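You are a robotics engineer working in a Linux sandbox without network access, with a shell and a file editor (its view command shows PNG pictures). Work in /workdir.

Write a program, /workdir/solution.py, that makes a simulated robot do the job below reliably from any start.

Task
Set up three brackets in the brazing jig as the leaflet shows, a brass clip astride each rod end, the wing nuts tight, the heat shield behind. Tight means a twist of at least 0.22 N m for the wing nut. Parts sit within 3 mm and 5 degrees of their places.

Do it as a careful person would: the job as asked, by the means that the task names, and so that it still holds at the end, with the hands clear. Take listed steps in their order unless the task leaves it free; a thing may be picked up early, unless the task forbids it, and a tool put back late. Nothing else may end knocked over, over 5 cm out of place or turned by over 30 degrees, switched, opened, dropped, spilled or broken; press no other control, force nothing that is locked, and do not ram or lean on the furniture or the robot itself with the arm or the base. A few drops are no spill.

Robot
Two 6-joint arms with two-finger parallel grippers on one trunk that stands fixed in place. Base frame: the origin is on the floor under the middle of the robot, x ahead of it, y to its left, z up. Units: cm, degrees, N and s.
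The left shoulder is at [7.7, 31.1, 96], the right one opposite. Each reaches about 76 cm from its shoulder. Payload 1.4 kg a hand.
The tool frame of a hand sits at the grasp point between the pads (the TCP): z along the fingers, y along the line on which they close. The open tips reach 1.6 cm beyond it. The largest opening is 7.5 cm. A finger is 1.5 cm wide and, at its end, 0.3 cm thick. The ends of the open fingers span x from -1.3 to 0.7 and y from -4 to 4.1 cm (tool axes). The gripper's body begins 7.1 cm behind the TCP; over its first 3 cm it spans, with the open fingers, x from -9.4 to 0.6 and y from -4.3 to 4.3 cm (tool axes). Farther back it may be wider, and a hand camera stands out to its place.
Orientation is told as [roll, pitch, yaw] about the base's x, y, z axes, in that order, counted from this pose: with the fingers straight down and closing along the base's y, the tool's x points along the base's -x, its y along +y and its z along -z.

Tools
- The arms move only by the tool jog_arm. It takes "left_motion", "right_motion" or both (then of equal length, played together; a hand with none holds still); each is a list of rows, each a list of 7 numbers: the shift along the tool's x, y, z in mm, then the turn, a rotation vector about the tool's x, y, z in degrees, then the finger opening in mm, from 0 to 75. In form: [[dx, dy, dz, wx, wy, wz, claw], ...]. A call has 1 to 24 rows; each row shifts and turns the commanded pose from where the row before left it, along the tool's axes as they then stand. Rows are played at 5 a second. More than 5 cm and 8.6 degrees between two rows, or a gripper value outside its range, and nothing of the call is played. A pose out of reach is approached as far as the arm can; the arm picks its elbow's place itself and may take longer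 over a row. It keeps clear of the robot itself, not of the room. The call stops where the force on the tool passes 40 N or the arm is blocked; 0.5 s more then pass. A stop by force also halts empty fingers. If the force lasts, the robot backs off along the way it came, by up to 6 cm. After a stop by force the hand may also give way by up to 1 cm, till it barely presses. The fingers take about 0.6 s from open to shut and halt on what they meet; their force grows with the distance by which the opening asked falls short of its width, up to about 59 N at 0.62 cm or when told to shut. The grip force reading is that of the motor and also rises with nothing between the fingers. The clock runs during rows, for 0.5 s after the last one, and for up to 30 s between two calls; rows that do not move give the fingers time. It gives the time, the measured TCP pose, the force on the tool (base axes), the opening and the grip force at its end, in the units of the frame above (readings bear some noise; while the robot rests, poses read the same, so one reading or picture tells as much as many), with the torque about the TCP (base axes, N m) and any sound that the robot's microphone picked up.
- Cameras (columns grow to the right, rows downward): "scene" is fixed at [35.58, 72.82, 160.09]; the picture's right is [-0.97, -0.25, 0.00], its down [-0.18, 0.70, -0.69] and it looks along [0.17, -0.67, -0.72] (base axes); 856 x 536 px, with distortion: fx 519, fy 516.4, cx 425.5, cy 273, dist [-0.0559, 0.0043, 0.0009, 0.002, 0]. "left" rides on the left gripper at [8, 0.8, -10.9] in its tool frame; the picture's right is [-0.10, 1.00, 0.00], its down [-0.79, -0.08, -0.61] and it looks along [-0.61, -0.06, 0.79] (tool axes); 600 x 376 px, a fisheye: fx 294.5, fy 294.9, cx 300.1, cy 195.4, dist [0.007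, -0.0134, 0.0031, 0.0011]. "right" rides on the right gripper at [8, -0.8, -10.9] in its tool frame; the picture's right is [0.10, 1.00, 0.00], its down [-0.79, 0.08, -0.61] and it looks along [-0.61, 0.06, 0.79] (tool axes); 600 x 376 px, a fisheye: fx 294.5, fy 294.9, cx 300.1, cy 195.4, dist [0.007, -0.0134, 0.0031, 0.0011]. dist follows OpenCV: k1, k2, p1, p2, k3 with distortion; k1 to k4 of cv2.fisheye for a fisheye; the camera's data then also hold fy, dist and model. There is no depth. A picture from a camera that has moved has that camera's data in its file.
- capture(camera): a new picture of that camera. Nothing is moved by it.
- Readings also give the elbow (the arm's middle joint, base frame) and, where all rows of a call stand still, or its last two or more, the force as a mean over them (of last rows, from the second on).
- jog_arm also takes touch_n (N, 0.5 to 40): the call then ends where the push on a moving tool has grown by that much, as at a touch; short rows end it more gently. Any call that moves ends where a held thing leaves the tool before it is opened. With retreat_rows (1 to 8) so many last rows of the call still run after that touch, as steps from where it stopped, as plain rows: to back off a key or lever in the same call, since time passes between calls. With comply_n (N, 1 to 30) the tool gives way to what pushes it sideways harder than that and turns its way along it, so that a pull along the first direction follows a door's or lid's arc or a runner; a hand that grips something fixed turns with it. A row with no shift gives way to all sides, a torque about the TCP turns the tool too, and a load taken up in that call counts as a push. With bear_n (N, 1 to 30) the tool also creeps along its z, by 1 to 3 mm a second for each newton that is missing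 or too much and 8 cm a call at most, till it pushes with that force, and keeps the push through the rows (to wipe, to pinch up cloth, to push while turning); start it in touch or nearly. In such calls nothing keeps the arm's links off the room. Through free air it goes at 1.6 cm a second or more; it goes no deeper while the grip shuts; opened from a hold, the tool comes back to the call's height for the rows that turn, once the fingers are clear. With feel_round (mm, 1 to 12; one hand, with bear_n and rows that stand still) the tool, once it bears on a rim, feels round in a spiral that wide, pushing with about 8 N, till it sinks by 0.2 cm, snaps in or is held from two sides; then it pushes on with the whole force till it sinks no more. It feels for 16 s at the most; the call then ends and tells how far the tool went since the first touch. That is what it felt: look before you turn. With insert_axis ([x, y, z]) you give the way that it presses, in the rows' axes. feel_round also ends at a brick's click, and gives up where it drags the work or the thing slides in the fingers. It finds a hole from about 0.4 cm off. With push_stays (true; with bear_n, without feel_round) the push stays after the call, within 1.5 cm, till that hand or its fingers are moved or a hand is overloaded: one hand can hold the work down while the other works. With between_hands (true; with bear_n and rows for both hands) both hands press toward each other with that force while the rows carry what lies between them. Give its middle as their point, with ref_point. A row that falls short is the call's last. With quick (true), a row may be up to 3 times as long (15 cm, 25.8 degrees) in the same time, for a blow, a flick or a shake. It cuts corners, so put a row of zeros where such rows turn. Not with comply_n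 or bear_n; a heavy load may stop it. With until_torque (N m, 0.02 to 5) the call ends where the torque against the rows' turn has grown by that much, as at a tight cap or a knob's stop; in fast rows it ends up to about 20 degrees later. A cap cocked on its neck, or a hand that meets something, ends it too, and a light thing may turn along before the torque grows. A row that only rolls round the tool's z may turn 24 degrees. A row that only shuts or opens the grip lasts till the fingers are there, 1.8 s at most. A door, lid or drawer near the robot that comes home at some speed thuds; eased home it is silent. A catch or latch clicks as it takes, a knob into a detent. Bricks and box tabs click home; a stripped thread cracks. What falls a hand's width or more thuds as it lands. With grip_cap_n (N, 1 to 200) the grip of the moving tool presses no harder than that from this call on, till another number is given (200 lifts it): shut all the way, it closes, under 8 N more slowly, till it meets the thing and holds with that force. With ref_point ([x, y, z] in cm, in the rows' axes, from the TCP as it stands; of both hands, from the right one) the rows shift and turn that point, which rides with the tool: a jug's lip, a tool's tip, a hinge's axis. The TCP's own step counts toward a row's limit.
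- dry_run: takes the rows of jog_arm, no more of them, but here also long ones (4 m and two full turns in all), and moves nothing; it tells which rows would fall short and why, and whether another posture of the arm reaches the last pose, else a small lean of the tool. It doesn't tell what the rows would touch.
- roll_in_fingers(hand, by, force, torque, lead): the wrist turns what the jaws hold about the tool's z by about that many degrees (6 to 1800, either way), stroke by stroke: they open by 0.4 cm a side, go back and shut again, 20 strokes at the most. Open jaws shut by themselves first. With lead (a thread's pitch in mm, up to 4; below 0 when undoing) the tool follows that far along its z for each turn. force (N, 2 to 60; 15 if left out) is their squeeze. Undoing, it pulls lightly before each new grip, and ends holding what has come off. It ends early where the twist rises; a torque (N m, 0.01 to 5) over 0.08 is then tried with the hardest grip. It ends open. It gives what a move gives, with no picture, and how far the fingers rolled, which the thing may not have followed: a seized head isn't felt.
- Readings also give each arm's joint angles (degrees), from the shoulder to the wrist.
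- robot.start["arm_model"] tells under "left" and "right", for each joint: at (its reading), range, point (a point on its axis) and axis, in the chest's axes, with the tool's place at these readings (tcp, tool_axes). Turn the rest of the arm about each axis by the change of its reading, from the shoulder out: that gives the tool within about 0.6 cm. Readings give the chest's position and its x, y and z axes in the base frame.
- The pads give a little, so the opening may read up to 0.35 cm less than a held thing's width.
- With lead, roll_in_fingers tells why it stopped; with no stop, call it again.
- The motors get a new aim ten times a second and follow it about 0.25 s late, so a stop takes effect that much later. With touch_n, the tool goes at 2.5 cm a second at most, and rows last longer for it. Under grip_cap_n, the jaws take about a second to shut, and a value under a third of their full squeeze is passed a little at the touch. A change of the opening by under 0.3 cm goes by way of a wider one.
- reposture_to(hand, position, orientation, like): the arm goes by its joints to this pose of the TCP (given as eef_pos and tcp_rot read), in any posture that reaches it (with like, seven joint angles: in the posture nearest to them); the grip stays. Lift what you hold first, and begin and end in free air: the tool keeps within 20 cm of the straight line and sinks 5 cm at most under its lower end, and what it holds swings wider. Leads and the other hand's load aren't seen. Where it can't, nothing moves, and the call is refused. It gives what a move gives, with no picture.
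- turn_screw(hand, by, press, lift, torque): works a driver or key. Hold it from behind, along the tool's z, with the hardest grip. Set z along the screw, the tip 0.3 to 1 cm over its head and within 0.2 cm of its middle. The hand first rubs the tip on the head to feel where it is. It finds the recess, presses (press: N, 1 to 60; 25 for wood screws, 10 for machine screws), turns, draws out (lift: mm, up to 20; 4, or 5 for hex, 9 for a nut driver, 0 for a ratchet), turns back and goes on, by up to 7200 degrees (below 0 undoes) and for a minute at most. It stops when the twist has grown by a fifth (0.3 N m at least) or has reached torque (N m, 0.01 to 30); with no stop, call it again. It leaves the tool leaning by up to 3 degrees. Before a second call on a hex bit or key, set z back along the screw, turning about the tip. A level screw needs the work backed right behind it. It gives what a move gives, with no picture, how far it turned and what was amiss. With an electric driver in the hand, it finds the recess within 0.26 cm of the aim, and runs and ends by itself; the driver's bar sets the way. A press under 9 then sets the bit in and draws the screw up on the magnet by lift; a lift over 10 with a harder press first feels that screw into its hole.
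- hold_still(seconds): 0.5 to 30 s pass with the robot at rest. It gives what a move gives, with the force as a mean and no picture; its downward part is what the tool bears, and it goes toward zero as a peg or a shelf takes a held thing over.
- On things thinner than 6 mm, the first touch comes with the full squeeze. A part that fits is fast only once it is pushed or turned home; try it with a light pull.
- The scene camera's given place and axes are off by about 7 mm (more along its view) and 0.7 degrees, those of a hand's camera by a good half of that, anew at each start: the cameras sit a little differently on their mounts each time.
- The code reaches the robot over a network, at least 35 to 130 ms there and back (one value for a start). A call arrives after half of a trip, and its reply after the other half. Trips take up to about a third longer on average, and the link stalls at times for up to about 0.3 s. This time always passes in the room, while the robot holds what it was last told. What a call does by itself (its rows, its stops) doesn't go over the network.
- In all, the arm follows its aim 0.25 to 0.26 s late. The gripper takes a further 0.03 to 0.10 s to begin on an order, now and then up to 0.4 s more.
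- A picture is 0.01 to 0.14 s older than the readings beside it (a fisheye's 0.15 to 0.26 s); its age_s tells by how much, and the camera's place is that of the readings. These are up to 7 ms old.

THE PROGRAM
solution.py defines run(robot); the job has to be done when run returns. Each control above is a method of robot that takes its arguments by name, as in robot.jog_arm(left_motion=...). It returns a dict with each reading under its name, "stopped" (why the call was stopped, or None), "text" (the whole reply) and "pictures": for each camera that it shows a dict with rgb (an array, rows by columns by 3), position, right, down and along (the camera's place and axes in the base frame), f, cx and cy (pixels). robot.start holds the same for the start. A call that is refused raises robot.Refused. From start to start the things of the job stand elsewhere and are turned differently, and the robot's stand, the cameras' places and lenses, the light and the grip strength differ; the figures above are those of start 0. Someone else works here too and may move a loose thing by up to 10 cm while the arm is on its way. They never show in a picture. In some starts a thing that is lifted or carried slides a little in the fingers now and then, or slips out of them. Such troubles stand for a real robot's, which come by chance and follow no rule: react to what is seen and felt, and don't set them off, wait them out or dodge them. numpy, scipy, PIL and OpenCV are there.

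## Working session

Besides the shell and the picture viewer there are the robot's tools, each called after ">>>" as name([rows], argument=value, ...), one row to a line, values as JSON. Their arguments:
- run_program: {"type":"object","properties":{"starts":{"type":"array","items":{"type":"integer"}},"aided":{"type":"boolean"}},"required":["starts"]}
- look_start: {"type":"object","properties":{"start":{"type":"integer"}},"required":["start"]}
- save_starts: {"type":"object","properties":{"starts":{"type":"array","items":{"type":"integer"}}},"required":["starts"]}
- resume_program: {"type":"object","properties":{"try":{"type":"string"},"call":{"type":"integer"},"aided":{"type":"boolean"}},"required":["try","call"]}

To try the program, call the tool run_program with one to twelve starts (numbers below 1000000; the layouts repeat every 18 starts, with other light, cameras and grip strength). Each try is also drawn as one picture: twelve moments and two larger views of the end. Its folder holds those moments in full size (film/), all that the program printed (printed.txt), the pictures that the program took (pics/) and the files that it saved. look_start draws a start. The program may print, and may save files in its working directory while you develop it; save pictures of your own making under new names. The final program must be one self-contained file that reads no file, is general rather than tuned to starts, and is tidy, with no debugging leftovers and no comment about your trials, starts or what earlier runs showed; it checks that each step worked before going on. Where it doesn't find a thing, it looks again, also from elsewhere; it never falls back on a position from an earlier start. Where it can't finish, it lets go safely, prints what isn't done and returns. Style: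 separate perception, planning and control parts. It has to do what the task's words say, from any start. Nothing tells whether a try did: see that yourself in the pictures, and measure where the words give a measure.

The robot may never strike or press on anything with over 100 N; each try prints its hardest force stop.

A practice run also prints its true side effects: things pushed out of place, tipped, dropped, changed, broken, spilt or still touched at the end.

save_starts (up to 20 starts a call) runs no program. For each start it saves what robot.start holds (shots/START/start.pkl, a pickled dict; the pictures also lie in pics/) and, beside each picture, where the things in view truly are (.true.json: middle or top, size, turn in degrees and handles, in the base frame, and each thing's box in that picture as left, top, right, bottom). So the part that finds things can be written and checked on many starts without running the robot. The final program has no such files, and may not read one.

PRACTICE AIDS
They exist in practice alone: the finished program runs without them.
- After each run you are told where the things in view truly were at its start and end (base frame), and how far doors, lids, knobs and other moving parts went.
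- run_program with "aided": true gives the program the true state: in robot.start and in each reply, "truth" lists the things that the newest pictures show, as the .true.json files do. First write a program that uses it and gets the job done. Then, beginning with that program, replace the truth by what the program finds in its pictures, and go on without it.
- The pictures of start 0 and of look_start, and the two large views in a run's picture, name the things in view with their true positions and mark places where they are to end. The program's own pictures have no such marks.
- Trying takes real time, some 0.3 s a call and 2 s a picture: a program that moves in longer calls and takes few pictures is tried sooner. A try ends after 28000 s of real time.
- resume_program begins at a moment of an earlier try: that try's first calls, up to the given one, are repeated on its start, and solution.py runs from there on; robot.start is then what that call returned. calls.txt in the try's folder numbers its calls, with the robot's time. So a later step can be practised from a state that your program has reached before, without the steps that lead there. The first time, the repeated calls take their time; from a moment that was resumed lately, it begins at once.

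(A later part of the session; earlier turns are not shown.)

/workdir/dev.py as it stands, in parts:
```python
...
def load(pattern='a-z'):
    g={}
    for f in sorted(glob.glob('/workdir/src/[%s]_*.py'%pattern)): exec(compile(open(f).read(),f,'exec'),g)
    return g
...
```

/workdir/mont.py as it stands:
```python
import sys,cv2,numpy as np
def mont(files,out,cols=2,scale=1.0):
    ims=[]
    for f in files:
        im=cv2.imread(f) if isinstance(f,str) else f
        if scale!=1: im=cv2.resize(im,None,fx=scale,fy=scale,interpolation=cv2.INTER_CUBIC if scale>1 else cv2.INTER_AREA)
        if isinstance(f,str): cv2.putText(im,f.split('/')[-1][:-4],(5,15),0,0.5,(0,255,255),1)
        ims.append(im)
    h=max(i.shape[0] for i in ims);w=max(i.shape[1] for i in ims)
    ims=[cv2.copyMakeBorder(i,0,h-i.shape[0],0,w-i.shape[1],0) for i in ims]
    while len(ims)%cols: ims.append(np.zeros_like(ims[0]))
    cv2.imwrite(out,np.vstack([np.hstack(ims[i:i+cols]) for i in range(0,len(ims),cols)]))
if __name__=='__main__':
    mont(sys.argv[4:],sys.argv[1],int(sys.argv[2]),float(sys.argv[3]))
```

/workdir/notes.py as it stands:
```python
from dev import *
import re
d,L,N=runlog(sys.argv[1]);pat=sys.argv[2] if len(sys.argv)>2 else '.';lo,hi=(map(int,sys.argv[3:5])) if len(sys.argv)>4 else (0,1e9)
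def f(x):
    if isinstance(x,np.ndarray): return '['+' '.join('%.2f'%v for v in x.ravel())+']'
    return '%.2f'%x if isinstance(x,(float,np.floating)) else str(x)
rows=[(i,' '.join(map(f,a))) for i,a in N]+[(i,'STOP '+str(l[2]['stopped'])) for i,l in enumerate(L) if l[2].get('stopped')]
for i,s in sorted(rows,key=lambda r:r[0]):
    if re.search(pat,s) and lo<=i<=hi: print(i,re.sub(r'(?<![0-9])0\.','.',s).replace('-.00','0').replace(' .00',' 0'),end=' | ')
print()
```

```bash
cd /workdir; cat src/h_job.py
```

```text
# =============================================================================
# Control: finding, taking and placing parts
# =============================================================================

class Scout:
    """Takes the hand cameras to where they see what is needed."""

    BOARDS = {"left": "sheet board", "right": "rod board"}
    STOCK = {"left": ("sheet", "clip", "shield"), "right": ("rod", "strap", "nut")}
    # Spots ahead of the jig's middle and toward a board's side, with a turn of the hand toward the jig.
    ROUND_THE_JIG = ((-16, 46, 0), (-17, 13, 0), (16, 20, 25), (-2, 48, 0), (-19, 30, 0), (0, 0, 0), (-17, -10, 0),
                     (16, 40, 0), (-6, -34, 0))

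    def __init__(self, world, arms):
        self.world, self.arms = world, arms

    def use(self, side):
        """One arm, with the other one parked."""
        for other, arm in self.arms.items():
            if other != side:
                arm.park()
        return self.arms[side]

    def look(self, arm):
        """A view from where an arm is, with the arm's errors corrected by it."""
        view = arm.view()
        self.world.follow_fingers(view)
        self.world.follow_fixtures(view)
        return view

    def look_at(self, side, spot, near, turn=0.0, level=84.0):
        arm = self.use(side)
        tool = viewpoint(arm.hand, self.world.terrain(), np.array(spot, float), near, turn, level)
        if tool is None:
            return None
        arm.travel(tool, 7.5)
        return self.look(arm)

    def find_fixture(self, side, kind, spot, height, ys, yaws):
        for turn, ahead, near in ((0, 0, 34), (20, 8, 38), (-20, -6, 30), (0, 4, 42)):
            view = self.look_at(side, spot + ahead * X, near, turn, 93.0)
            if view and self.world.find_fixture(view, kind, height, (36, 72), ys, yaws):
                return
        raise Trouble(f"the {kind} was not found")

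    def survey(self):
        """Find the jig, the boards and what lies on them; this also calibrates both arms."""
        world = self.world
        for arm in self.arms.values():
            arm.park()
        self.find_fixture("left", "jig", np.array([50.0, 0.0, JIG_TOP]), JIG_TOP, (-18, 18), [0])
        for side, sign in (("right", -1), ("left", 1)):
            self.look_at(side, world.jig.centre, 26, 0, 91.0)
            beside = world.jig.pose[:3, 3] + (-5, 34 * sign, BOARD - JIG_TOP)
            self.find_fixture(side, self.BOARDS[side], beside, BOARD, (beside[1] - 12, beside[1] + 12), [-4, 0, 4])
            board = world.all(self.BOARDS[side])[0]
            for ahead in (8, -1, -10):
                view = self.look_at(side, carry(board.pose, ahead * X), 20)
                if view:
                    world.follow_parts(view)
                    for kind in filter(self.missing, self.STOCK[side]):
                        world.discover(view, kind, carry(board.pose, ahead * X), (9, 12), [UPRIGHT])

    def missing(self, kind):
        return KINDS[kind][0] > sum(thing.seat is not None or thing.merit > 0.58 for thing in self.world.all(kind))

    def spots(self, kind):
        """Where to look for a part that has not been seen, the likelier places first, each with a turn of the hand."""
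        side = "left" if kind in self.STOCK["left"] else "right"
        sign, jig = 1 if side == "left" else -1, self.world.jig.pose[:3, 3]
        board = self.world.all(self.BOARDS[side])[0]
        on_board = [(carry(board.pose, ahead * X), 0) for ahead in (-7, 7)]
        round_it = [(jig + (x, sign * y, 0), -sign * turn) for x, y, turn in self.ROUND_THE_JIG]
        spots = round_it[:5] + on_board + round_it[5:] if kind == "strap" else on_board + round_it
        return spots + [(spot, 30 * sign if turn == 0 else 0) for spot, turn in spots]

    def side_for(self, spot):
        return "left" if spot[1] > self.world.jig.centre[1] else "right"

    def look_closely(self, thing):
        """Check how a loose part lies."""
        view, thing.revised = self.look_at(self.side_for(thing.centre), thing.centre, 15), False
        if view:
            self.world.reconsider(view, thing)

    def search(self, kind, spots):
        """Look at spots in turn till a part of a kind shows."""
        world = self.world
        for spot, turn in spots:
            spot = np.r_[spot[:2], world.terrain().at(spot)]
            view = self.look_at(self.side_for(spot), spot, 22, turn, 86.0)
            if view:
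                world.follow_parts(view)
                for attitudes in [UPRIGHT], KINDS[kind][2][1:]:
                    found = world.discover(view, kind, spot, (24, 24) if kind == "strap" else (12, 12), attitudes, True)
                    for thing in found:
                        if thing.merit < 0.72:
                            self.look_closely(thing)
                    if found and any(thing in world.things for thing in found):
                        return True
                    if found:
                        break
        return False

    def search_near(self, thing):
        """Look for a part round the place where it was lost."""
        aside = ((0, 0, 0), (-6, 0, 30), (0, 8, -30), (0, -8, 30), (6, 0, -30))
        return self.search(thing.kind, [(thing.centre + (x, y, 0), turn) for x, y, turn in aside])

    def sits(self, arm, thing, seat):
        """Whether a part is seen on a seat, from where an arm is or else from a better place."""
        if self.world.sits(self.look(arm), thing, seat):
            return True
        view = self.look_at(arm.side, thing.centre, 14, 20)
        return view is not None and self.world.sits(view, thing, seat)


class Handler:
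    """Takes a part and puts it down."""

    HOVER = 2.5
    SQUEEZE = 0.4
    SLIDE = spread_of((0.4, 0.02, 0.4), (1.5, 8.0, 1.5))
    # How far above its place a part first meets the jig.
    ENTRY = {"sheet": 1.0, "rod": 1.1, "clip": 0.6, "strap": 2.15, "nut": 0.48}
    # From how far above its place it finds its own way.
    ENOUGH = {"sheet": 0.55, "shield": 0.6}
    # Where to aim, try by try: toward the wrist, since a part that is pressed skids away from it, and sideways.
    AIMS = ((0.06, 0), (0.03, 0), (0.2, 0), (-0.12, 0), (0.05, 0.17), (0.05, -0.17))

    def __init__(self, world, scout):
        self.world, self.scout = world, scout

    def approach(self, thing, leg):
        """Bring the open fingers round a part; they are lined up before they pass its top."""
        world, arm = self.world, self.scout.use(leg.side)
        planned, grasp = thing.pose, inverse(thing.pose) @ leg.tool
        top = carry(planned, thing.shape.corners)[:, 2].max()
        entry = min(top - carry(leg.tool, finger_points(leg.opening))[:, 2].min(), 1.3)
        arm.travel(shifted(leg.tool, self.HOVER * Z), leg.opening)
        for height, shift in ((entry + 0.45, 0.8), (0.0, 1.0)):
            if not world.reconsider(self.scout.look(arm), thing):
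                raise Trouble(f"a {thing.kind} is not where it was seen")
            if distance(thing.pose @ grasp, planned @ grasp) > shift or angle_between(thing.pose, planned) > 10 * shift:
                raise Trouble(f"a {thing.kind} lies otherwise than it seemed")
            if height:
                arm.reach(shifted(thing.pose @ grasp, height * Z))
        if arm.sink(lambda: carry(thing.pose @ grasp, PAD[0]) - carry(arm.tool, PAD[0]), entry, 0.2, 0.4) > 0.3:
            arm.relax()
        return arm

    def pick(self, thing, leg):
        world, arm, kind, width = self.world, self.approach(thing, leg), thing.kind, leg.grasp.width
        rolled = abs(thing.pose[:3, 2] @ leg.tool[:3, 1]) > 0.17 and tilt_of(thing.pose) < 5
        if rolled:
            # The lower finger stays on the table as it closes.
            arm.swing([arm.tool], press=1.0)
        arm.set_claw({"clip": 0.6, "shield": 0.5}.get(kind, width - self.SQUEEZE))
        opening = arm.hand.opening
        note("grip", kind, width, opening, arm.reply[arm.side + "_grip_force"], pose_step(inverse(thing.pose @ leg.grasp.tool) @ arm.tool))
        if opening < arm.claw + 0.12:
            arm.set_claw(leg.opening)
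            arm.rise(self.HOVER)
            raise Trouble(f"the fingers missed a {kind}")
        crosswise = kind == "clip" and tilt_of(thing.pose) < 15 and (opening > 1.035) != (width > 1.1)
        world.take_hold(arm.hand, thing, leg.grasp.tool if opening < width + 0.07 or crosswise else None)
        if crosswise:
            thing.turn_axes(flat_pose(0, 0, 0, 90))
        if rolled:
            thing.loosen(spread_of(0.15, 10.0), pose(carry(arm.tool, PAD[0])))
        arm.rise(self.HOVER + (kind == "shield"))
        self.check_hold(arm, thing)
        return arm

    def check_hold(self, arm, thing):
        """Look where a held part is now; it may have slid in the fingers."""
        view = self.scout.look(arm)
        thing.loosen(spread_of((0.03, 0.01, 0.03), (0.1, 0.7, 0.1)), arm.tool)
        if thing.kind == "shield":
            fit = self.world.follow(view, thing, 0.6)
        else:
            fit = self.world.follow_widely(view, thing, self.SLIDE, arm.tool)
        note("held", thing.kind, fit and fit.merit, pose_step(thing.local))

    def insert(self, arm, thing, local, entry, aims):
        """Bring a held part down to a pose of the jig's frame and leave it pressed there."""
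        jig = self.world.jig

        def tool_for(height):
            return shifted(jig.pose @ local, height * Z + aside) @ inverse(thing.local)

        def miss():
            way = (jig.pose @ local - thing.pose)[:3, 3]
            return way + aside * np.clip(-way[2] / min(entry, 0.6), 0, 1)

        aside = np.zeros(3)
        arm.travel(tool_for(entry + 2.2))
        self.check_hold(arm, thing)
        for inward, sideways in aims:
            wristward = unit((arm.hand.base.pose - arm.tool)[:3, 3] * (1, 1, 0))
            aside = inward * wristward + sideways * np.cross(Z, wristward)
            for _ in range(3):
                if arm.hand.readings_for(tool_for(0))[1] < -1:
                    raise Trouble(f"the {thing.kind} has shifted too far in the fingers")
                arm.reach(tool_for(entry + 0.7))
                self.check_hold(arm, thing)
                note("miss", -miss(), pose_step(inverse(jig.pose @ local) @ thing.pose)[3:])
                if np.linalg.norm(miss()[:2]) < 0.5 and angle_between(thing.pose, jig.pose @ local) < 2.5:
                    break
            arm.sink(miss, entry, 0.1)
            self.check_hold(arm, thing)
            note("down", pose_step(inverse(jig.pose @ local) @ thing.pose))
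            if -miss()[2] < self.ENOUGH.get(thing.kind, 0.25) and angle_between(thing.pose, jig.pose @ local) < 7:
                return
            arm.reach(tool_for(entry + 1.5))
            thing.loosen(0.1 * self.SLIDE, arm.tool)
            self.check_hold(arm, thing)
        raise Trouble(f"a {thing.kind} would not go in")

    def release(self, arm, thing):
        if np.abs(arm.aim - arm.readings).max() > 1.0:
            arm.relax()
        self.world.let_go(thing, self.world.jig)
        arm.set_claw(opening_for(arm.hand.opening + 0.1))
        arm.rise(self.HOVER)

    def bring(self, arm, thing, goal):
        """Bring a held part down on a level spot, or onto a seat where it is not to stay."""
        local = inverse(self.world.jig.pose) @ goal
        if any(distance(local, seat) < 0.3 for seat in seats(thing.kind)):
            self.insert(arm, thing, local, self.ENTRY.get(thing.kind, 2.8), self.AIMS)
        else:
            self.insert(arm, thing, local, 2.0 if thing.kind == "shield" else 0.1, self.AIMS[:1])

    def put_back(self, arm, thing, origin):
        """Let go of a held part at the place that it came from, or as near to that as it will go."""
        try:
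            self.bring(arm, thing, origin)
        except Trouble:
            if not arm.held:
                raise
            arm.reach(shifted(arm.tool, (origin - thing.pose)[:3, 3] + 1.5 * Z))
            arm.sink(lambda: (origin - thing.pose)[:3, 3], 1.0, 1.0, 0.4)
        self.release(arm, thing)
        self.world.reconsider(self.scout.look(arm), thing)

    def onward(self, arm, thing, leg, goal):
        """Where to bring a part that has been taken: as was planned, unless it lies otherwise in the fingers."""
        as_planned = alike(thing.kind, thing.local, inverse(leg.grasp.tool), 0.35, 8)
        as_planned &= angle_between(thing.local, inverse(leg.grasp.tool)) < 90
        if not as_planned or arm.hand.readings_for(leg.goal @ inverse(thing.local))[1] < 1:
            leg = Carrier(self.world, thing).best(goal)
        if leg is None:
            raise Trouble(f"a {thing.kind} is held awkwardly")
        return leg.goal

    def start_thread(self, arm, nut):
        """Twist a held nut onto its stud, as far as the arm can follow."""
        foot, tools = nut.pose[:3, 3], []
        upright = pose(foot, rot(Z, yaw_of(nut.pose))) @ inverse(nut.local)
        for angle in range(7, 120, 7):
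            tools.append(turned(upright, rot(Z, -angle), foot))
        free = np.isfinite(tool_costs(arm.hand, self.world.terrain(), np.array(tools), *np.full((2, len(tools)), arm.hand.opening + 1.2)))
        note("twist", 7 * np.r_[free, False].argmin())
        arm.swing(tools[:max(np.r_[free, False].argmin(), 8)], press=0.6, until_torque=0.4)

    def move(self, thing, leg, index):
        """Take a part and put it on a seat, or down on the way there."""
        world, kind, origin, place = self.world, thing.kind, thing.pose, landing(thing.kind, index)
        jig_then, arm = world.jig.pose, self.pick(thing, leg)
        try:
            goal = self.onward(arm, thing, leg._replace(goal=world.jig.pose @ inverse(jig_then) @ leg.goal), world.jig.pose @ place)
            final = distance(goal, world.jig.pose @ place) < 0.1
            if final:
                self.insert(arm, thing, inverse(world.jig.pose) @ goal, self.ENTRY[kind], self.AIMS)
            else:
                self.bring(arm, thing, goal)
        except Trouble:
            if arm.held:
                self.put_back(arm, thing, origin)
            raise
        if final and kind == "nut":
            self.start_thread(arm, thing)
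        self.release(arm, thing)
        if not final:
            world.reconsider(self.scout.look(arm), thing)
        elif self.scout.sits(arm, thing, place):
            thing.seat = index
        else:
            raise Trouble(f"a {kind} does not sit right")
```

```bash
cd /workdir; cat src/i_job.py; cat xa.py; echo ------; cat xb.py; echo -----; cat devlog.py; echo ----; cat caselog.py
```

```text
# =============================================================================
# Control: the wing nuts, the heat shield and the whole job
# =============================================================================

class Tightener:
    """Runs a wing nut down stroke by stroke, with the hand swinging round the stud."""

    TORQUE = 0.45
    LIFT = 2.0

    def __init__(self, world, scout):
        self.world, self.scout = world, scout

    def gauge(self, arm, nut, seat, expected):
        """How high a nut is seen over its seat; None if it is not seen on its stud."""
        jig = self.world.jig
        poses = [jig.pose @ seat @ flat_pose(0, 0, expected, yaw) for yaw in range(0, 180, 15)]
        seen = self.world.choose(self.scout.look(arm), nut, poses, spread_of(0.1, 4.0))
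        *aside, height = (inverse(jig.pose @ seat) @ nut.pose)[:3, 3]
        note("nut", pose_step(inverse(jig.pose @ seat) @ nut.pose), tilt_of(nut.pose))
        return height if seen and np.linalg.norm(aside) < 0.25 else None

    def tighten(self, nut):
        world, seat, height = self.world, seats("nut")[nut.seat], THREAD
        sweep = best_sweep(world, nut, carry(world.jig.pose @ seat, np.zeros(3)))
        if sweep is None:
            raise Trouble("a nut is out of reach")
        arm = self.scout.use(sweep.side)

        def grip(azimuth, lift=0.0):
            return nut_grip(carry(world.jig.pose @ seat, (max(height, 0) + lift) * Z), azimuth, sweep.tilt)

        def way_to(azimuth, step, lift=0.0):
            now = yaw_of(arm.tool @ pose(turn=DOWN))
            return [grip(angle, lift) for angle in np.linspace(now, azimuth, 2 + int(abs(now - azimuth) / step))]

        def twist(step, claw=None, **options):
            arm.swing(way_to(sweep.last, step)[1:], claw, until_torque=self.TORQUE, **options)
            note("stroke", arm.hand.opening, yaw_of(arm.tool @ pose(turn=DOWN)), arm.reply[arm.side + "_moment"][2])
            return arm.stopped_by("torque grew")

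        arm.travel(grip(sweep.first, self.LIFT), NUT_OPENING)
        firm, doubts = False, 0
        for stroke in range(45):
            if firm or stroke % 4 == 0:
                seen = self.gauge(arm, nut, seat, max(height, 0))
                if firm and seen is not None and seen < 0.15:
                    return
                height, doubts = height if seen is None else seen, doubts + (firm or seen is None)
                if doubts > 3:
                    break
            arm.reach(grip(sweep.first))
            firm = twist(12, 0.0, quick=True) and twist(5)
            height -= 0.05
            arm.relax() if firm else None
            arm.set_claw(NUT_OPENING)
            back = way_to(sweep.first, 18, self.LIFT)
            arm.swing([between(arm.tool, back[0], 0.5), back[0], *back, back[-1]], quick=True)
        raise Trouble("a nut would not run down tight")


class Shielder:
    """Brings the heat shield within reach, by drawing its board near, and stands it in the forks."""

    def __init__(self, world, scout, handler):
        self.world, self.scout, self.handler = world, scout, handler

    def shift_board(self, goal):
        """Take the sheet board by a free pedestal and slide it till its middle is at a goal."""
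        world, board = self.world, self.world.all("sheet board")[0]
        for _ in range(3):
            shift = (goal - board.pose[:3, 3]) * (1, 1, 0)
            grip = board_grip(world, board, shift) if np.linalg.norm(shift) > 1.2 else None
            if grip is None:
                break
            arm = self.scout.use("left")
            arm.travel(shifted(board.pose @ grip, Handler.HOVER * Z), HANDLE_OPENING)
            self.scout.look(arm)
            arm.reach(shifted(board.pose @ grip, 0.1 * Z))
            arm.set_claw(1.9)
            note("handle", arm.hand.opening)
            if 2.1 < arm.hand.opening < 2.8:
                start = arm.tool
                arm.drag(shift)
                world.slide(board, arm.tool @ inverse(start), start)
            arm.set_claw(HANDLE_OPENING)
            arm.rise(Handler.HOVER)
            self.scout.look_at("left", board.centre, 28)
            note("board", board.pose[:3, 3], yaw_of(board.pose))
        return np.linalg.norm((goal - board.pose[:3, 3])[:2]) < 2.0

    def right(self, arm, shield, plan):
        """Push a shield that leans in the forks upright with the near finger, so that it drops in."""
        jig = self.world.jig
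        first, start = arm.tool, near_tip(arm.tool, 1.3)
        self.world.let_go(shield, jig)
        for share, opening in ((0.3, 2.3), (0.65, 2.8), (1.0, RIGHTING_OPENING)):
            last = jig.pose @ righting_tool(plan.grip, plan.last_lean, opening)
            tool = between(first, last, share)
            tip = start + share * (near_tip(last, opening) - start)
            arm.reach(shifted(tool, tip - near_tip(tool, opening)), 1.5 * Arm.GENTLE, opening)
            note("right", carry(inverse(jig.pose), near_tip(arm.tool, opening)))
        for _ in range(3):
            short = near_tip(last, opening) - near_tip(arm.tool, opening)
            if short[0] > 0.1:
                arm.creep(short)
        arm.reach(shifted(arm.tool, 3.5 * unit(Z - arm.tool[:3, 2])))
        shield.restart(jig.pose @ seats("shield")[0], spread_of(*PLAY["shield"]))

    def lower(self, arm, shield, lean):
        """Put one end into its fork and push it against the wall there, so that the other end clears its own."""
        jig, end = self.world.jig, 1 if arm.side == "left" else -1
        level, tipped, corner = in_forks(lean), one_end_in_forks(lean, end), end * SHIELD_END * Y
        entry = 2.74 - carry(level, shield.shape.corners)[:, 2].min()
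        self.handler.insert(arm, shield, shifted(tipped, -0.45 * end * Y), entry, Handler.AIMS)
        arm.bear_on(jig.pose @ tipped, [(corner, 4 * end * Y - 2 * Z)])
        note("wall", pose_step(inverse(jig.pose @ tipped) @ shield.pose))
        arm.bear_on(jig.pose @ level, [(corner, 3 * end * Y - 1.5 * Z), (-corner, -Z)])
        note("level", pose_step(inverse(jig.pose @ level) @ shield.pose))
        arm.bear_on(jig.pose @ level, [(corner, -0.5 * Z), (-corner, -0.5 * Z)])
        self.handler.check_hold(arm, shield)
        note("level", pose_step(inverse(jig.pose @ level) @ shield.pose))

    def push_home(self, shield):
        """Push the raised end of a cocked shield off the wall of its fork."""
        world, end = self.world, 1 if shield.local[2, 1] > 0 else -1
        push = end_push(world, shield, end)
        if push is None:
            raise Trouble("the shield is cocked, and its raised end is out of reach")
        arm, touch, inward = self.scout.use(push[0]), inverse(shield.pose) @ push[1], -end * world.jig.pose[:3, 1]
        arm.travel(shifted(shield.pose @ touch, 2.0 * Z - 1.2 * inward), 0.0)
        world.follow(self.scout.look(arm), shield)
        arm.reach(shifted(shield.pose @ touch, -0.6 * inward))
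        lap = end * (inverse(world.jig.pose) @ shield.pose)[1, 3]
        joints = arm.hand.readings_for(shifted(shield.pose @ touch, max(lap, 0.2) * inward))[0]
        aim = joints + arm.give(joints, PAD[0], 2.0 * inward)
        arm.play([*np.linspace(arm.aim, aim, 9)[1:], aim, aim])
        note("push", end, lap, pose_step(inverse(shield.pose @ touch) @ arm.tool))
        arm.reach(shifted(arm.tool, -1.5 * inward))

    def carry_over(self, shield):
        """Take the shield out of its holders and put it into the forks."""
        world, handler = self.world, self.handler
        plan, origin = plan_shield(world, shield), shield.pose
        if plan is None:
            raise Trouble("the shield is out of reach")
        note("shield", plan.side, plan.grip[:3, 3], plan[2:])
        tool = leaned(shield.pose, plan.first_lean, SHIELD_TOP - 1) @ plan.grip
        arm = handler.pick(shield, Leg(plan.side, Grasp(plan.grip, 1.2, 0.0), tool, 3.0, None, 0.0))
        save(JOBS[-1])
        try:
            self.lower(arm, shield, plan.lean)
        except Trouble:
            if arm.held:
                handler.put_back(arm, shield, origin)
            raise
        if plan.lean > 5:
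            self.right(arm, shield, plan)
        else:
            handler.release(arm, shield)
        save(JOBS[-1])

    def locate(self, shield):
        """See whether the shield stands in the forks or in its holders, first where it was last."""
        world = self.world
        jig, board = world.jig, world.all("sheet board")[0]
        places = [(jig, [seats("shield")[0], cocked(1), cocked(-1)]), (board, [IN_HOLDERS])]
        places.sort(key=lambda place: distance(place[0].pose @ place[1][0], shield.pose))
        for (fixture, poses), turn in itertools.product(places, (-15, 15)):
            view = self.scout.look_at("left", carry(fixture.pose @ poses[0], shield.shape.middle), 24, turn)
            if view and world.recognise(view, shield, fixture, poses, spread_of((0.1, 0.25 if fixture is jig else 1.2, 0.1), 1.0)):
                return fixture
        raise Trouble("the shield stands neither in its holders nor in the forks")

    def set_up(self, shield):
        world, problem = self.world, "the shield would not sit"
        for _ in range(7):
            in_jig = self.locate(shield) is world.jig
            note("shield seen", in_jig, pose_step(shield.local))
            if in_jig and alike("shield", shield.local, seats("shield")[0], 0.28, 2.5):
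                shield.seat = 0
                return
            try:
                if in_jig:
                    self.push_home(shield)
                else:
                    self.carry_over(shield)
            except Trouble as trouble:
                note("trouble", str(trouble))
                problem = str(trouble)
        raise Trouble(problem)


class Job:
    """The steps of the leaflet."""

    def __init__(self, robot):
        self.world = World(robot.start)
        self.arms = {side: Arm(robot, self.world, side) for side in SHOULDERS}
        self.scout = Scout(self.world, self.arms)
        self.handler = Handler(self.world, self.scout)
        self.tightener = Tightener(self.world, self.scout)
        self.shielder = Shielder(self.world, self.scout, self.handler)
        self.board_home = None
        self.undone = {}

    def next_move(self, kind, index):
        """A loose part and the first leg of its way to a seat."""
        world, spots, checked = self.world, iter(self.scout.spots(kind)), []
        while True:
            move = next_leg(world, kind, world.jig.pose @ landing(kind, index))
            if move is not None:
                return move
            doubted = [thing for thing in world.loose(kind) if thing not in checked]
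            if doubted:
                checked.append(doubted[0])
                self.scout.look_closely(doubted[0])
            elif not self.scout.search(kind, spots):
                raise Trouble(f"a {kind} lies out of reach" if world.loose(kind) else f"no further {kind} was found")

    def fill(self, kind, index):
        """Bring a part to one seat."""
        save(self)
        for _ in range(10):
            thing, leg = self.next_move(kind, index)
            note("leg", kind, index, leg.side, leg.cost, thing.centre, 180 - tilt_of(leg.tool), leg.grasp.width)
            try:
                self.handler.move(thing, leg, index)
            except Trouble as trouble:
                note("trouble", str(trouble))
                thing.failures += 1
            if thing.seat is not None:
                return thing
            if thing not in self.world.things:
                self.scout.search_near(thing)
        raise Trouble(f"a {kind} would not sit")

    def draw_board(self, ahead):
        """Draw the sheet board near, if what lies some way ahead of its middle is far to reach."""
        board = self.world.all("sheet board")[0]
        if self.board_home is None:
            self.board_home = board.pose[:3, 3].copy()
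        self.shielder.shift_board(board.pose[:3, 3] + board_shift(self.world, board, ahead))

    def step(self, kind):
        """One step of the leaflet, at each station where the steps before it were done."""
        for index, seat in enumerate(seats(kind)):
            station = station_of(seat)
            if station in self.undone or any(thing.seat == index for thing in self.world.all(kind)):
                continue
            try:
                thing = self.fill(kind, index)
                if kind == "nut":
                    save(self)
                    self.tightener.tighten(thing)
                if kind == "sheet" and self.world.loose(kind):
                    self.draw_board(PEDESTALS[-1] - 1.5)
            except Trouble as trouble:
                self.undone[station] = f"from its {kind} on: {trouble}"

    def inspect(self, *kinds):
        """Look over the stations again; gives the parts that are no longer seen on their seats."""
        world, amiss = self.world, []
        for station, y in STATION_NAMES.items():
            doubted = [thing for thing in world.all(*kinds)
                       if thing.seat is not None and station_of(seats(thing.kind)[thing.seat]) == station]
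            for turn in (0, 25):
                view = doubted and self.scout.look_at("left" if y > -1 else "right", carry(world.jig.pose, (-3, y, 1)), 16, turn)
                if view:
                    doubted = [thing for thing in doubted if not world.sits(view, thing, seats(thing.kind)[thing.seat])]
            amiss += doubted
        note("amiss", [thing.kind for thing in amiss])
        return amiss

    def mend_clips(self):
        for _ in range(2):
            amiss = self.inspect("clip")
            if not amiss:
                return
            for clip in amiss:
                clip.seat = None
            self.step("clip")

    def do(self):
        self.scout.survey()
        for kind in ("sheet", "rod", "clip"):
            self.step(kind)
        self.mend_clips()
        for kind in ("strap", "nut"):
            self.step(kind)
        self.mend_clips()
        save(self)
        try:
            self.draw_board(IN_HOLDERS[0, 3])
            self.shielder.set_up(self.world.all("shield")[0])
        except Trouble as trouble:
            self.undone["the heat shield"] = str(trouble)
        save(self)
        for thing in self.inspect("sheet", "rod", "clip", "strap"):
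            self.undone.setdefault(station_of(seats(thing.kind)[thing.seat]), f"its {thing.kind} seems out of place")

    def tidy(self):
        """Put the board back and take the hands away."""
        if self.board_home is not None and not self.shielder.shift_board(self.board_home):
            self.undone["the sheet board"] = "it is not back in its place"
        for arm in self.arms.values():
            arm.park()


def run(robot):
    job = Job(robot)
    for part in (job.do, job.tidy):
        try:
            part()
        except Trouble as trouble:
            job.undone["the job" if part == job.do else "tidying up"] = str(trouble)
    for what, why in job.undone.items():
        print(f"Not done: {what}, {why}.")
    if not job.undone:
        print("The three brackets are set up, the nuts are tight and the shield stands behind them.")
def main(robot): run_job(robot)
------
def main(robot):
    global save
    J=Job(robot);W=J.world;J.scout.survey();J.step('rod');save(J)
    J.scout.search('strap',J.scout.spots('strap')[2:3])
    for t in W.all('strap'): note('found',t.kind,t.centre,yaw_of(t.pose),np.array(t.merits))
    far=max(W.all('strap'),key=lambda t:t.centre[0])
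    for t in W.all('strap'): t.failures=0 if t is far else 20
    try: J.fill('strap',2)
    except Trouble as e: print(e)
    if 'SHIELD' in globals():
        J.fill('sheet',0);save(J)
        J.draw_board(13.0);save(J)
        off=.45*(1 if W.jig.pose[1,3]<-7 else -1)
        def lower(arm,shield,lean):
            end=-1 if off>0 else 1
            level,tipped=in_forks(lean),one_end_in_forks(lean,end)
            J.handler.insert(arm,shield,shifted(tipped,off*Y),2.74-carry(level,shield.shape.corners)[:,2].min(),Handler.AIMS)
            arm.bear_on(W.jig.pose@shifted(level,off*Y),[(11.5*Y,-.5*Z),(-11.5*Y,-.5*Z)]);J.handler.check_hold(arm,shield)
        J.shielder.lower=lower;save=lambda j:0

        try: J.shielder.set_up(W.all('shield')[0])
        except Trouble as e: print(e)
SHIELD=1
-----


import pickle, time, traceback
np.set_printoptions(precision=2, suppress=True, linewidth=200)
class Logged:
    def __init__(s, robot):
        s._r, s.start, s.Refused = robot, robot.start, robot.Refused
        s.log = [('start', {}, s.thin(robot.start))]
    def thin(s, r):
        r = dict(r)
        if r.get('pictures'): r['pictures'] = {k: {a: b for a, b in v.items() if a != 'rgb'} for k, v in r['pictures'].items()}
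        return r
    def __getattr__(s, n):
        def f(**k):
            if len(s.log) > globals().get('MAXCALLS', 1e9): raise SystemError('enough')
            snap(s)
            r = getattr(s._r, n)(**k); s.log.append((n, k, s.thin(r))); return r
        return f
NOTES, STATES, BASE, JOBS, SNAPS = [], {}, [0], [], {}
_init = Job.__init__
def _remember(self, robot): _init(self, robot); JOBS.append(self)
Job.__init__ = _remember
def snap(s):
    if JOBS and s.log[-1][0] == 'capture':
        W = JOBS[-1].world; h = W.hands[s.log[-1][1]['camera']]
        SNAPS[len(s.log) - 1] = (h.side, h.camera.pose, h.tool.pose, h.opening, [(t.kind, t.pose) for t in W.things])
def note(*a):
    NOTES.append((len(ROBOT.log) - 1, a))
def _ids(robot):
    ids = {id(v): ('shape', k) for k, v in SHAPES.items()}; ids[id(robot)] = ('robot', 0)
    ids.update({id(v): ('class', k) for k, v in globals().items() if isinstance(v, type) and k[0].isupper() and k != 'Rotation'})
    return ids
def dumps(J):
    import io, copyreg
    f = io.BytesIO(); ids = _ids(J.arms['left'].robot)
    class P(pickle.Pickler):
        def persistent_id(s, o): return ids.get(id(o))
    for a in J.arms.values(): a.reply = a.reply and {k: v for k, v in a.reply.items() if k != 'pictures'}
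    P(f).dump(J); return f.getvalue()
def save(J):
    if 'ROBOT' in globals(): STATES[BASE[0] + len(ROBOT.log) - 1] = dumps(J); note('saved', BASE[0] + len(ROBOT.log) - 1)
def restore(robot, run, call):
    import io, glob
    class U(pickle.Unpickler):
        def persistent_load(s, p): return SHAPES[p[1]] if p[0] == 'shape' else robot if p[0] == 'robot' else globals()[p[1]]
    BASE[0] = call
    JOBS.append(U(io.BytesIO(pickle.load(open(glob.glob('/workdir/runs/' + run + '/states.pkl')[0], 'rb'))[call])).load())
    return JOBS[-1]
def truth(name, near):
    T = [t for l in ROBOT.log[-1:] for t in l[2].get('truth', []) if name in t['name']]
    T = min(T, key=lambda t: np.linalg.norm(np.array(t['centre']) - near), default=None)
    return T and np.array([*T['centre'], T['yaw'], T['tilt']], float)
def run(robot):
    global ROBOT
    ROBOT = Logged(robot); t = time.time(); c = time.process_time()
    try: main(ROBOT)
    except SystemError: pass
    except Exception: traceback.print_exc(limit=-4)
    snap(ROBOT); pickle.dump(SNAPS, open('snaps.pkl', 'wb'))
    pickle.dump((ROBOT.log, NOTES), open('log.pkl', 'wb')); pickle.dump(STATES, open('states.pkl', 'wb'))
    print('real %.0f cpu %.0f calls %d' % (time.time() - t, time.process_time() - c, len(ROBOT.log)))
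----

CASES, _depth = [], [0]
def _record(name):
    inner = getattr(World, name)
    def outer(self, view, *args):
        if not _depth[0]:
            import io, zlib
            f = io.BytesIO(); ids = {id(v): ('shape', k) for k, v in SHAPES.items()}
            ids.update({id(v): ('class', k) for k, v in globals().items() if isinstance(v, type) and k[0].isupper() and k != 'Rotation'})
            class P(pickle.Pickler):
                def persistent_id(s, o): return ids.get(id(o))
            P(f).dump((self, args))
            CASES.append((len(ROBOT.log) - 1, name, getattr(args[0], 'kind', args[0]) if args else '', zlib.compress(f.getvalue(), 1)))
        _depth[0] += 1
        try: return inner(self, view, *args)
        finally: _depth[0] -= 1
    setattr(World, name, outer)
for _n in ('follow_widely', 'follow_held', 'reconsider', 'sits', 'choose', 'discover', 'follow_parts'):
    if hasattr(World, _n): _record(_n)
_run = run
def run(robot):
    _run(robot); pickle.dump(CASES, open('cases.pkl', 'wb'))
```

```bash
cd /workdir; ls runs | tail -20; nproc; for r in 031_start3 031_start13 033_start4 033_start7; do tail -n 3 runs/$r/printed.txt; tail -n 1 runs/$r/calls.txt; done; cat st.py; cat sim0.py; cat dev.py | head -60
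```

```text
018_start8
019_start8
020_start8
021_start8
022_start8
023_start8
024_start8
025_start10
026_start16
027_start10
028_start10
028_start8
029_start101
029_start120
030_start12
030_start3
031_start13
031_start3
033_start4
033_start7
2
Not done: the heat shield, the shield does not sit right.
real 2966 cpu 241 calls 1110
1109 1856.3 s reposture_to
Not done: the right bracket, from its strap on: a strap lies out of reach.
Not done: the heat shield, a shield slipped out of the fingers.
real 2669 cpu 346 calls 912
911 1691.8 s reposture_to
    raise Trouble(f"a {kind} would not sit")
<run_path>.Trouble: a sheet would not sit
real 2772 cpu 261 calls 1212
1211 1513.9 s capture
    raise Trouble(f"a {kind} would not sit")
<run_path>.Trouble: a sheet would not sit
real 1828 cpu 190 calls 722
721 1032.1 s capture
from cases import *
import types
G.update(load('a-i'));G['note']=lambda *a:NOTES.append(a);globals().update({k:v for k,v in G.items() if k[0]!='_'})
def state(run,call):
    class U(pickle.Unpickler):
        def persistent_load(s,p): return G['SHAPES'][p[1]] if p[0]=='shape' else None if p[0]=='robot' else G[p[1]]
    return U(io.BytesIO(pickle.load(open('/workdir/runs/'+run+'/states.pkl','rb'))[call])).load()
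from dev import *
globals().update(load('a-f'))
JIG=pickle.load(open('jigs.pkl','rb'));JIG[6]=np.array([55,5.5,81.2])
K={'sheet offcut':'sheet','brass clip':'clip','heat shield':'shield','bent rod':'rod','clamp strap':'strap'}
def world(n):
    st,tr=shot(n);W=World(st);S=spread_of(.01,.01)
    rods=[x for x in tr if x['name']=='bent rod'];JIG[n]=np.r_[np.array(rods[1]['centre'][:2])+(-7,33),81.2]
    W.add('jig',pose(JIG[n]),S)
    sh=[x for x in tr if x['name']=='heat shield'][0];B=flat_pose(*sh['centre'][:2],BOARD,sh['yaw']+90)@pose((-13,0,0));W.add('sheet board',B,S)
    rods=[x for x in tr if x['name']=='bent rod'];R=flat_pose(*rods[1]['centre'][:2],BOARD,rods[1]['yaw']+92)@pose((-7.4,0,0));W.add('rod board',R,S)
    for t in tr:
        k=K.get(t['name'])
        if k in(None,'clip'): continue
        p=flat_pose(*t['centre'][:2],t['foot_top_z'][0],t['yaw']+90)
        if k=='strap' and t['tilt']:
            if t['tilt']==90: p=p@pose((-.69,0,1),rot(Y,90))
            else: p=W.terrain().rest(SHAPES[k],shifted(p,Z))
        W.add(k,p,S)
    for x in(-11,-3.5,4):
        for y in(-4.2,-9): W.add('clip',B@flat_pose(x,y,0,x*.9+7),S)
    for y,a in((7.5,0),(0,20),(-7.5,40)): W.add('nut',R@flat_pose(-12.5,y,0,a+90),S)
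    return W
if __name__=='__main__':
  for n in map(int,sys.argv[1:]):
    W=world(n);t0=time.time();out=[]
    for kind in('sheet','rod','clip','strap','nut'):
        txt=kind+':'
        for i,seat in enumerate(seats(kind)):
            seat=W.jig.pose@seat
            free=[t for t in W.all(kind) if t.seat is None]
            if not free: break
            for th in sorted(free,key=lambda t:t.centre[0]):
              s=''
              for k in range(4):
                c=Carrier(W,th);leg=c.plan(seat,False)
                if leg is None or leg.cost>12: leg=c.plan(seat,True)
                if leg is None: s+='X';break
                g=inverse(th.pose)@leg.tool;skew=angle_between(g,leg.grasp.tool)
                s+='%s%.0f'%(leg.side[0],180-tilt_of(leg.tool))+('s%.0f'%skew if skew>1 else '')+('/%.0f'%leg.cost if k==0 else '')
                th.local=leg.goal
                if distance(leg.goal,seat)<.1: th.seat=i;break
              txt+=' '+s
              if th.seat is not None: break
        out.append(txt)
    print(n,JIG[n][:2],' | '.join(out),'%.0fs'%(time.time()-t0),flush=True)
import glob,pickle,sys,time,json
def load(pattern='a-z'):
    g={}
    for f in sorted(glob.glob('/workdir/src/[%s]_*.py'%pattern)): exec(compile(open(f).read(),f,'exec'),g)
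    return g
import numpy as np,cv2
np.set_printoptions(precision=2,suppress=True,linewidth=200)
from mont import mont
def draw(pic,outlines,scale=3,crop=None,gain=1.15,measure=0):
    im=np.clip(pic.rgb[...,::-1]*gain,0,255).astype(np.uint8)
    x0,y0,x1,y1=[int(v) for v in crop] if crop is not None else (0,0,im.shape[1],im.shape[0])
    im=cv2.warpAffine(im,np.float32([[scale,0,-x0*scale],[0,scale,-y0*scale]]),(int((x1-x0)*scale),int((y1-y0)*scale)),flags=cv2.INTER_CUBIC)
    for k,o in enumerate(outlines):
        if not len(o.points): continue
        s=o.support()
        for p,w in zip(o.pixels,s):
            q=(p-[x0,y0])*scale
            cv2.circle(im,(int(q[0]*16),int(q[1]*16)),16 if scale>=2 else 10,(0,255,0) if w>.4 else (255,0,255),-1,cv2.LINE_AA,4)
    return np.rot90(im,2).copy() if pic.fisheye else im
def shot(s):
    return pickle.load(open(f'/workdir/shots/{s}/start.pkl','rb')),json.load(open(glob.glob(f'/workdir/shots/{s}/pics/*scene*.true.json')[0]))['things']

def runlog(run):
    d=glob.glob('/workdir/runs/'+run+'*')[0];L,N=pickle.load(open(d+'/log.pkl','rb'));return d,L,N
def pic_of(d,L,i,cam):
    p=dict(L[i][2]['pictures'][cam]);n=sum(1 for l in L[:i] if cam in (l[2].get('pictures') or {}))
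    f=sorted(glob.glob(d+'/pics/*_%s.png'%cam),key=lambda x:int(x.split('/')[-1].split('_')[0]))
    n+=len(f)-sum(1 for l in L if cam in (l[2].get('pictures') or {}))
    p['rgb']=cv2.imread(f[n])[...,::-1].copy();return p
def start_of(d,L):
    st=dict(L[0][2]);st['pictures']={k:dict(v,rgb=np.zeros((376,600,3),np.uint8)) for k,v in (st.get('pictures') or {}).items()};return st
def scatter(x,y,c=None,title='',xl=None,yl=None,W=300,H=260):
    x,y=np.asarray(x,float),np.asarray(y,float);xl=xl or np.percentile(x,[.5,99.5]);yl=yl or np.percentile(y,[1,99])
    im=np.full((H,W,3),255,np.uint8);P=lambda a,b:(int(15+(a-xl[0])/(xl[1]-xl[0])*(W-30)),int(H-20-(b-yl[0])/(yl[1]-yl[0])*(H-45)))
    cv2.line(im,P(xl[0],0),P(xl[1],0),(190,)*3);cv2.line(im,P(0,yl[0]),P(0,yl[1]),(190,)*3)
    c=np.zeros(len(x)) if c is None else np.asarray(c,float);col=cv2.applyColorMap((np.clip(c,0,1)*255).astype(np.uint8)[None],cv2.COLORMAP_JET)[0]
    for a,b,k in zip(x,y,col): cv2.circle(im,P(a,b),2,k.tolist(),-1)
    cv2.putText(im,'%s y %.2f..%.2f'%(title,*yl),(3,14),0,.42,(0,0,0));cv2.putText(im,'x %.1f..%.1f'%tuple(xl),(3,H-4),0,.42,(0,0,0));return im
```

```bash
cd /workdir; cat > t40.py <<'E'
import pickle,sys,collections,numpy as np
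log,notes=pickle.load(open('runs/%s/log.pkl'%sys.argv[1],'rb'))
T=collections.Counter();N=collections.Counter()
prev=0
for n,k,r in log[1:]:
    c=r.get('clock',prev)
    dt=c-prev;prev=c
    if n=='jog_arm':
        rows=k.get('left_motion') or k.get('right_motion')
        t=len(rows)*.2+.5
        T['jog rows']+=len(rows)*.2;T['jog tail']+=.5;T['jog rest']+=dt-t;N['jog']+=1
    else: T[n]+=dt;N[n]+=1
print({k:round(v) for k,v in T.items()},dict(N),prev)
E
python3 t40.py 031_start3; python3 t40.py 031_start13
```

```text
{'reposture_to': 21, 'jog rows': 905, 'jog tail': 314, 'jog rest': 366, 'hold_still': 250, 'capture': 0} {'reposture_to': 24, 'jog': 629, 'hold_still': 228, 'capture': 228} 1856.3
{'reposture_to': 21, 'jog rows': 730, 'jog tail': 237, 'jog rest': 468, 'hold_still': 236, 'capture': 0} {'reposture_to': 23, 'jog': 474, 'hold_still': 207, 'capture': 207} 1691.8
```

```bash
cd /workdir; python3 notes.py 031_start3 '^(drag)' | head -30; python3 notes.py 033_start4 '^(found|saved|trouble|leg)' 0 140;  python3 notes.py 033_start7 '^(found|saved|trouble|leg)' 0 140; cat ed.py; cat t31.py | head -50
```

```text
1025 drag .77 1.75 [.12 -.77 .06 -.44 .04 -.07] | 1026 drag 2.48 1.82 [.15 -2.48 .06 -.06 .15 .04] | 1027 drag 5.26 1.75 [.18 -5.26 .09 .12 .16 .15] | 1028 drag 6.94 1.70 [.20 -6.94 .13 .02 .37 .15] | 1099 drag 1.42 1.03 [-.13 1.42 -.26 -.92 -.23 .14] | 1100 drag 3.95 .93 [-.25 3.94 -.13 -.74 -.18 .16] | 1101 drag 7.09 .76 [-.46 7.08 -.11 -.75 -.15 .18] | 
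39 saved 39 | 39 leg rod 0 right 7.06 [62.23 -51.56 76.22] 29.26 5.44 | 71 saved 71 | 71 leg rod 1 right 6.74 [62.30 -43.27 76.20] 23.61 5.44 | 99 saved 99 | 99 leg rod 2 right 6.74 [62.32 -34.98 76.19] 24.07 5.44 | 128 saved 128 | 134 found strap [50.30 -47.93 75.58] 66.97 [.88 .97] | 134 found strap [49.86 -43.01 75.58] 86.11 [.98 .99] | 134 found strap [70.57 -26.08 74.72] 175.95 [.55 .86] | 134 saved 134 | 134 leg strap 2 right 6.33 [49.86 -43.01 75.58] 25.70 6.38 | 
39 saved 39 | 39 leg rod 0 right 7.26 [61.63 -29.53 76.19] 39.12 5.44 | 69 saved 69 | 69 leg rod 1 right 6.74 [62.02 -37.71 76.19] 23.72 5.44 | 99 saved 99 | 99 leg rod 2 right 6.82 [62.16 -45.87 76.23] 29.12 5.44 | 129 saved 129 | 135 found strap [51.31 -43.40 75.59] 143.48 [.93 .93] | 135 found strap [70.36 -21.40 74.68] 82.25 [.55 .81] | 135 saved 135 | 135 leg strap 2 right 6.33 [51.31 -43.40 75.59] 25.69 6.38 | 
def sub(f,a,b,c=1):
    f='/workdir/'+f if '/' in f or f.endswith('.py') else __import__('glob').glob('/workdir/src/'+f+'_*.py')[0]
    s=open(f).read(); assert a in s,(f,a); open(f,'w').write(s.replace(a,b,c))
def cut(f,a,b,new):
    "replace from the start of a up to (not including) b; b=None: to the end"
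    f='/workdir/'+f if '/' in f or f.endswith('.py') else __import__('glob').glob('/workdir/src/'+f+'_*.py')[0]
    s=open(f).read(); i=s.index(a); j=len(s) if b is None else s.index(b,i+1); open(f,'w').write(s[:i]+new+s[j:])
from sim0 import *
for n in map(int,sys.argv[1:]):
    W=world(n);B=W.all('sheet board')[0];t0=time.time()
    sh=min(0,51.5-B.pose[0,3])
    W.slide(B,pose((sh,0,0)),B.pose)
    for kind in('sheet','rod'):
        for i,t in enumerate(W.all(kind)): t.attach(W.floor);t.local=W.jig.pose@seats(kind)[i];t.seat=i
    txt='%2d jig %s board %s |'%(n,JIG[n][:2].round(0),B.pose[:2,3].round(0))
    for i in range(6):
        best=[]
        for th in W.loose('clip'):
            leg=Carrier(W,th).plan(W.jig.pose@landing('clip',i),False)
            best.append((leg.cost if leg else 99,th.centre[0],th))
        best.sort(key=lambda r:r[1]);txt+=' ['+' '.join('%.0f'%b[0] for b in best)+']'
        th=best[0][2];th.attach(W.floor);th.local=W.jig.pose@seats('clip')[i];th.seat=i
    print(txt,'%.0fs'%(time.time()-t0),flush=True)
```

```bash
cd /workdir; cat notes.py; python3 - <<'E'
import pickle,numpy as np
np.set_printoptions(precision=1,suppress=True,linewidth=200)
L,N=pickle.load(open('runs/033_start7/log.pkl','rb'))
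for i,(n,k,r) in enumerate(L):
    if r.get('stopped') and i>0:
        for j in range(i-2,i+3):
            n,k,r=L[j]
            if n!='capture': print(j,n,len(k.get('left_motion',k.get('right_motion',[]))),np.array(r['left_eef_pos']),np.array(r['left_joint angles']),np.array(r['left_wrist_force']),r.get('stopped'))
        print()
E
```

```text
from dev import *
import re
d,L,N=runlog(sys.argv[1]);pat=sys.argv[2] if len(sys.argv)>2 else '.';lo,hi=(map(int,sys.argv[3:5])) if len(sys.argv)>4 else (0,1e9)
def f(x):
    if isinstance(x,np.ndarray): return '['+' '.join('%.2f'%v for v in x.ravel())+']'
    return '%.2f'%x if isinstance(x,(float,np.floating)) else str(x)
rows=[(i,' '.join(map(f,a))) for i,a in N]+[(i,'STOP '+str(l[2]['stopped'])) for i,l in enumerate(L) if l[2].get('stopped')]
for i,s in sorted(rows,key=lambda r:r[0]):
    if re.search(pat,s) and lo<=i<=hi: print(i,re.sub(r'(?<![0-9])0\.','.',s).replace('-.00','0').replace(' .00',' 0'),end=' | ')
print()
414 jog_arm 4 [60.4 38.5 77.7] [ -17.7   84.7    0.    15.3   81.8   46.8 -112. ] [ 0.1 -1.   1.1] None
415 jog_arm 5 [60.3 38.3 77. ] [ -18.5   82.9    0.    21.9   77.    42.8 -109.4] [-20.5  -6.1   1.5] stopped in row 5 (left hand): the force on the tool passed its limit at 40 N (the readings are from after the stop); the commanded pose is now the measured one
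416 jog_arm 2 [60.7 38.3 77.2] [ -18.4   82.7    0.    21.8   76.5   42.7 -109.5] [ 6.3  2.9 -2.2] None
417 jog_arm 6 [60.5 38.1 77.2] [ -18.3   82.8    0.    21.8   77.2   42.5 -110. ] [ 6.5  1.1 -0.6] stopped in row 4 (left hand): the force on the tool passed its limit at 40 N (the readings are from after the stop); the commanded pose is now the measured one

415 jog_arm 5 [60.3 38.3 77. ] [ -18.5   82.9    0.    21.9   77.    42.8 -109.4] [-20.5  -6.1   1.5] stopped in row 5 (left hand): the force on the tool passed its limit at 40 N (the readings are from after the stop); the commanded pose is now the measured one
416 jog_arm 2 [60.7 38.3 77.2] [ -18.4   82.7    0.    21.8   76.5   42.7 -109.5] [ 6.3  2.9 -2.2] None
417 jog_arm 6 [60.5 38.1 77.2] [ -18.3   82.8    0.    21.8   77.2   42.5 -110. ] [ 6.5  1.1 -0.6] stopped in row 4 (left hand): the force on the tool passed its limit at 40 N (the readings are from after the stop); the commanded pose is now the measured one
418 hold_still 0 [60.4 38.  77.2] [ -18.3   82.8    0.    21.9   77.2   42.5 -109.9] [5.1 2.8 0.1] None
```

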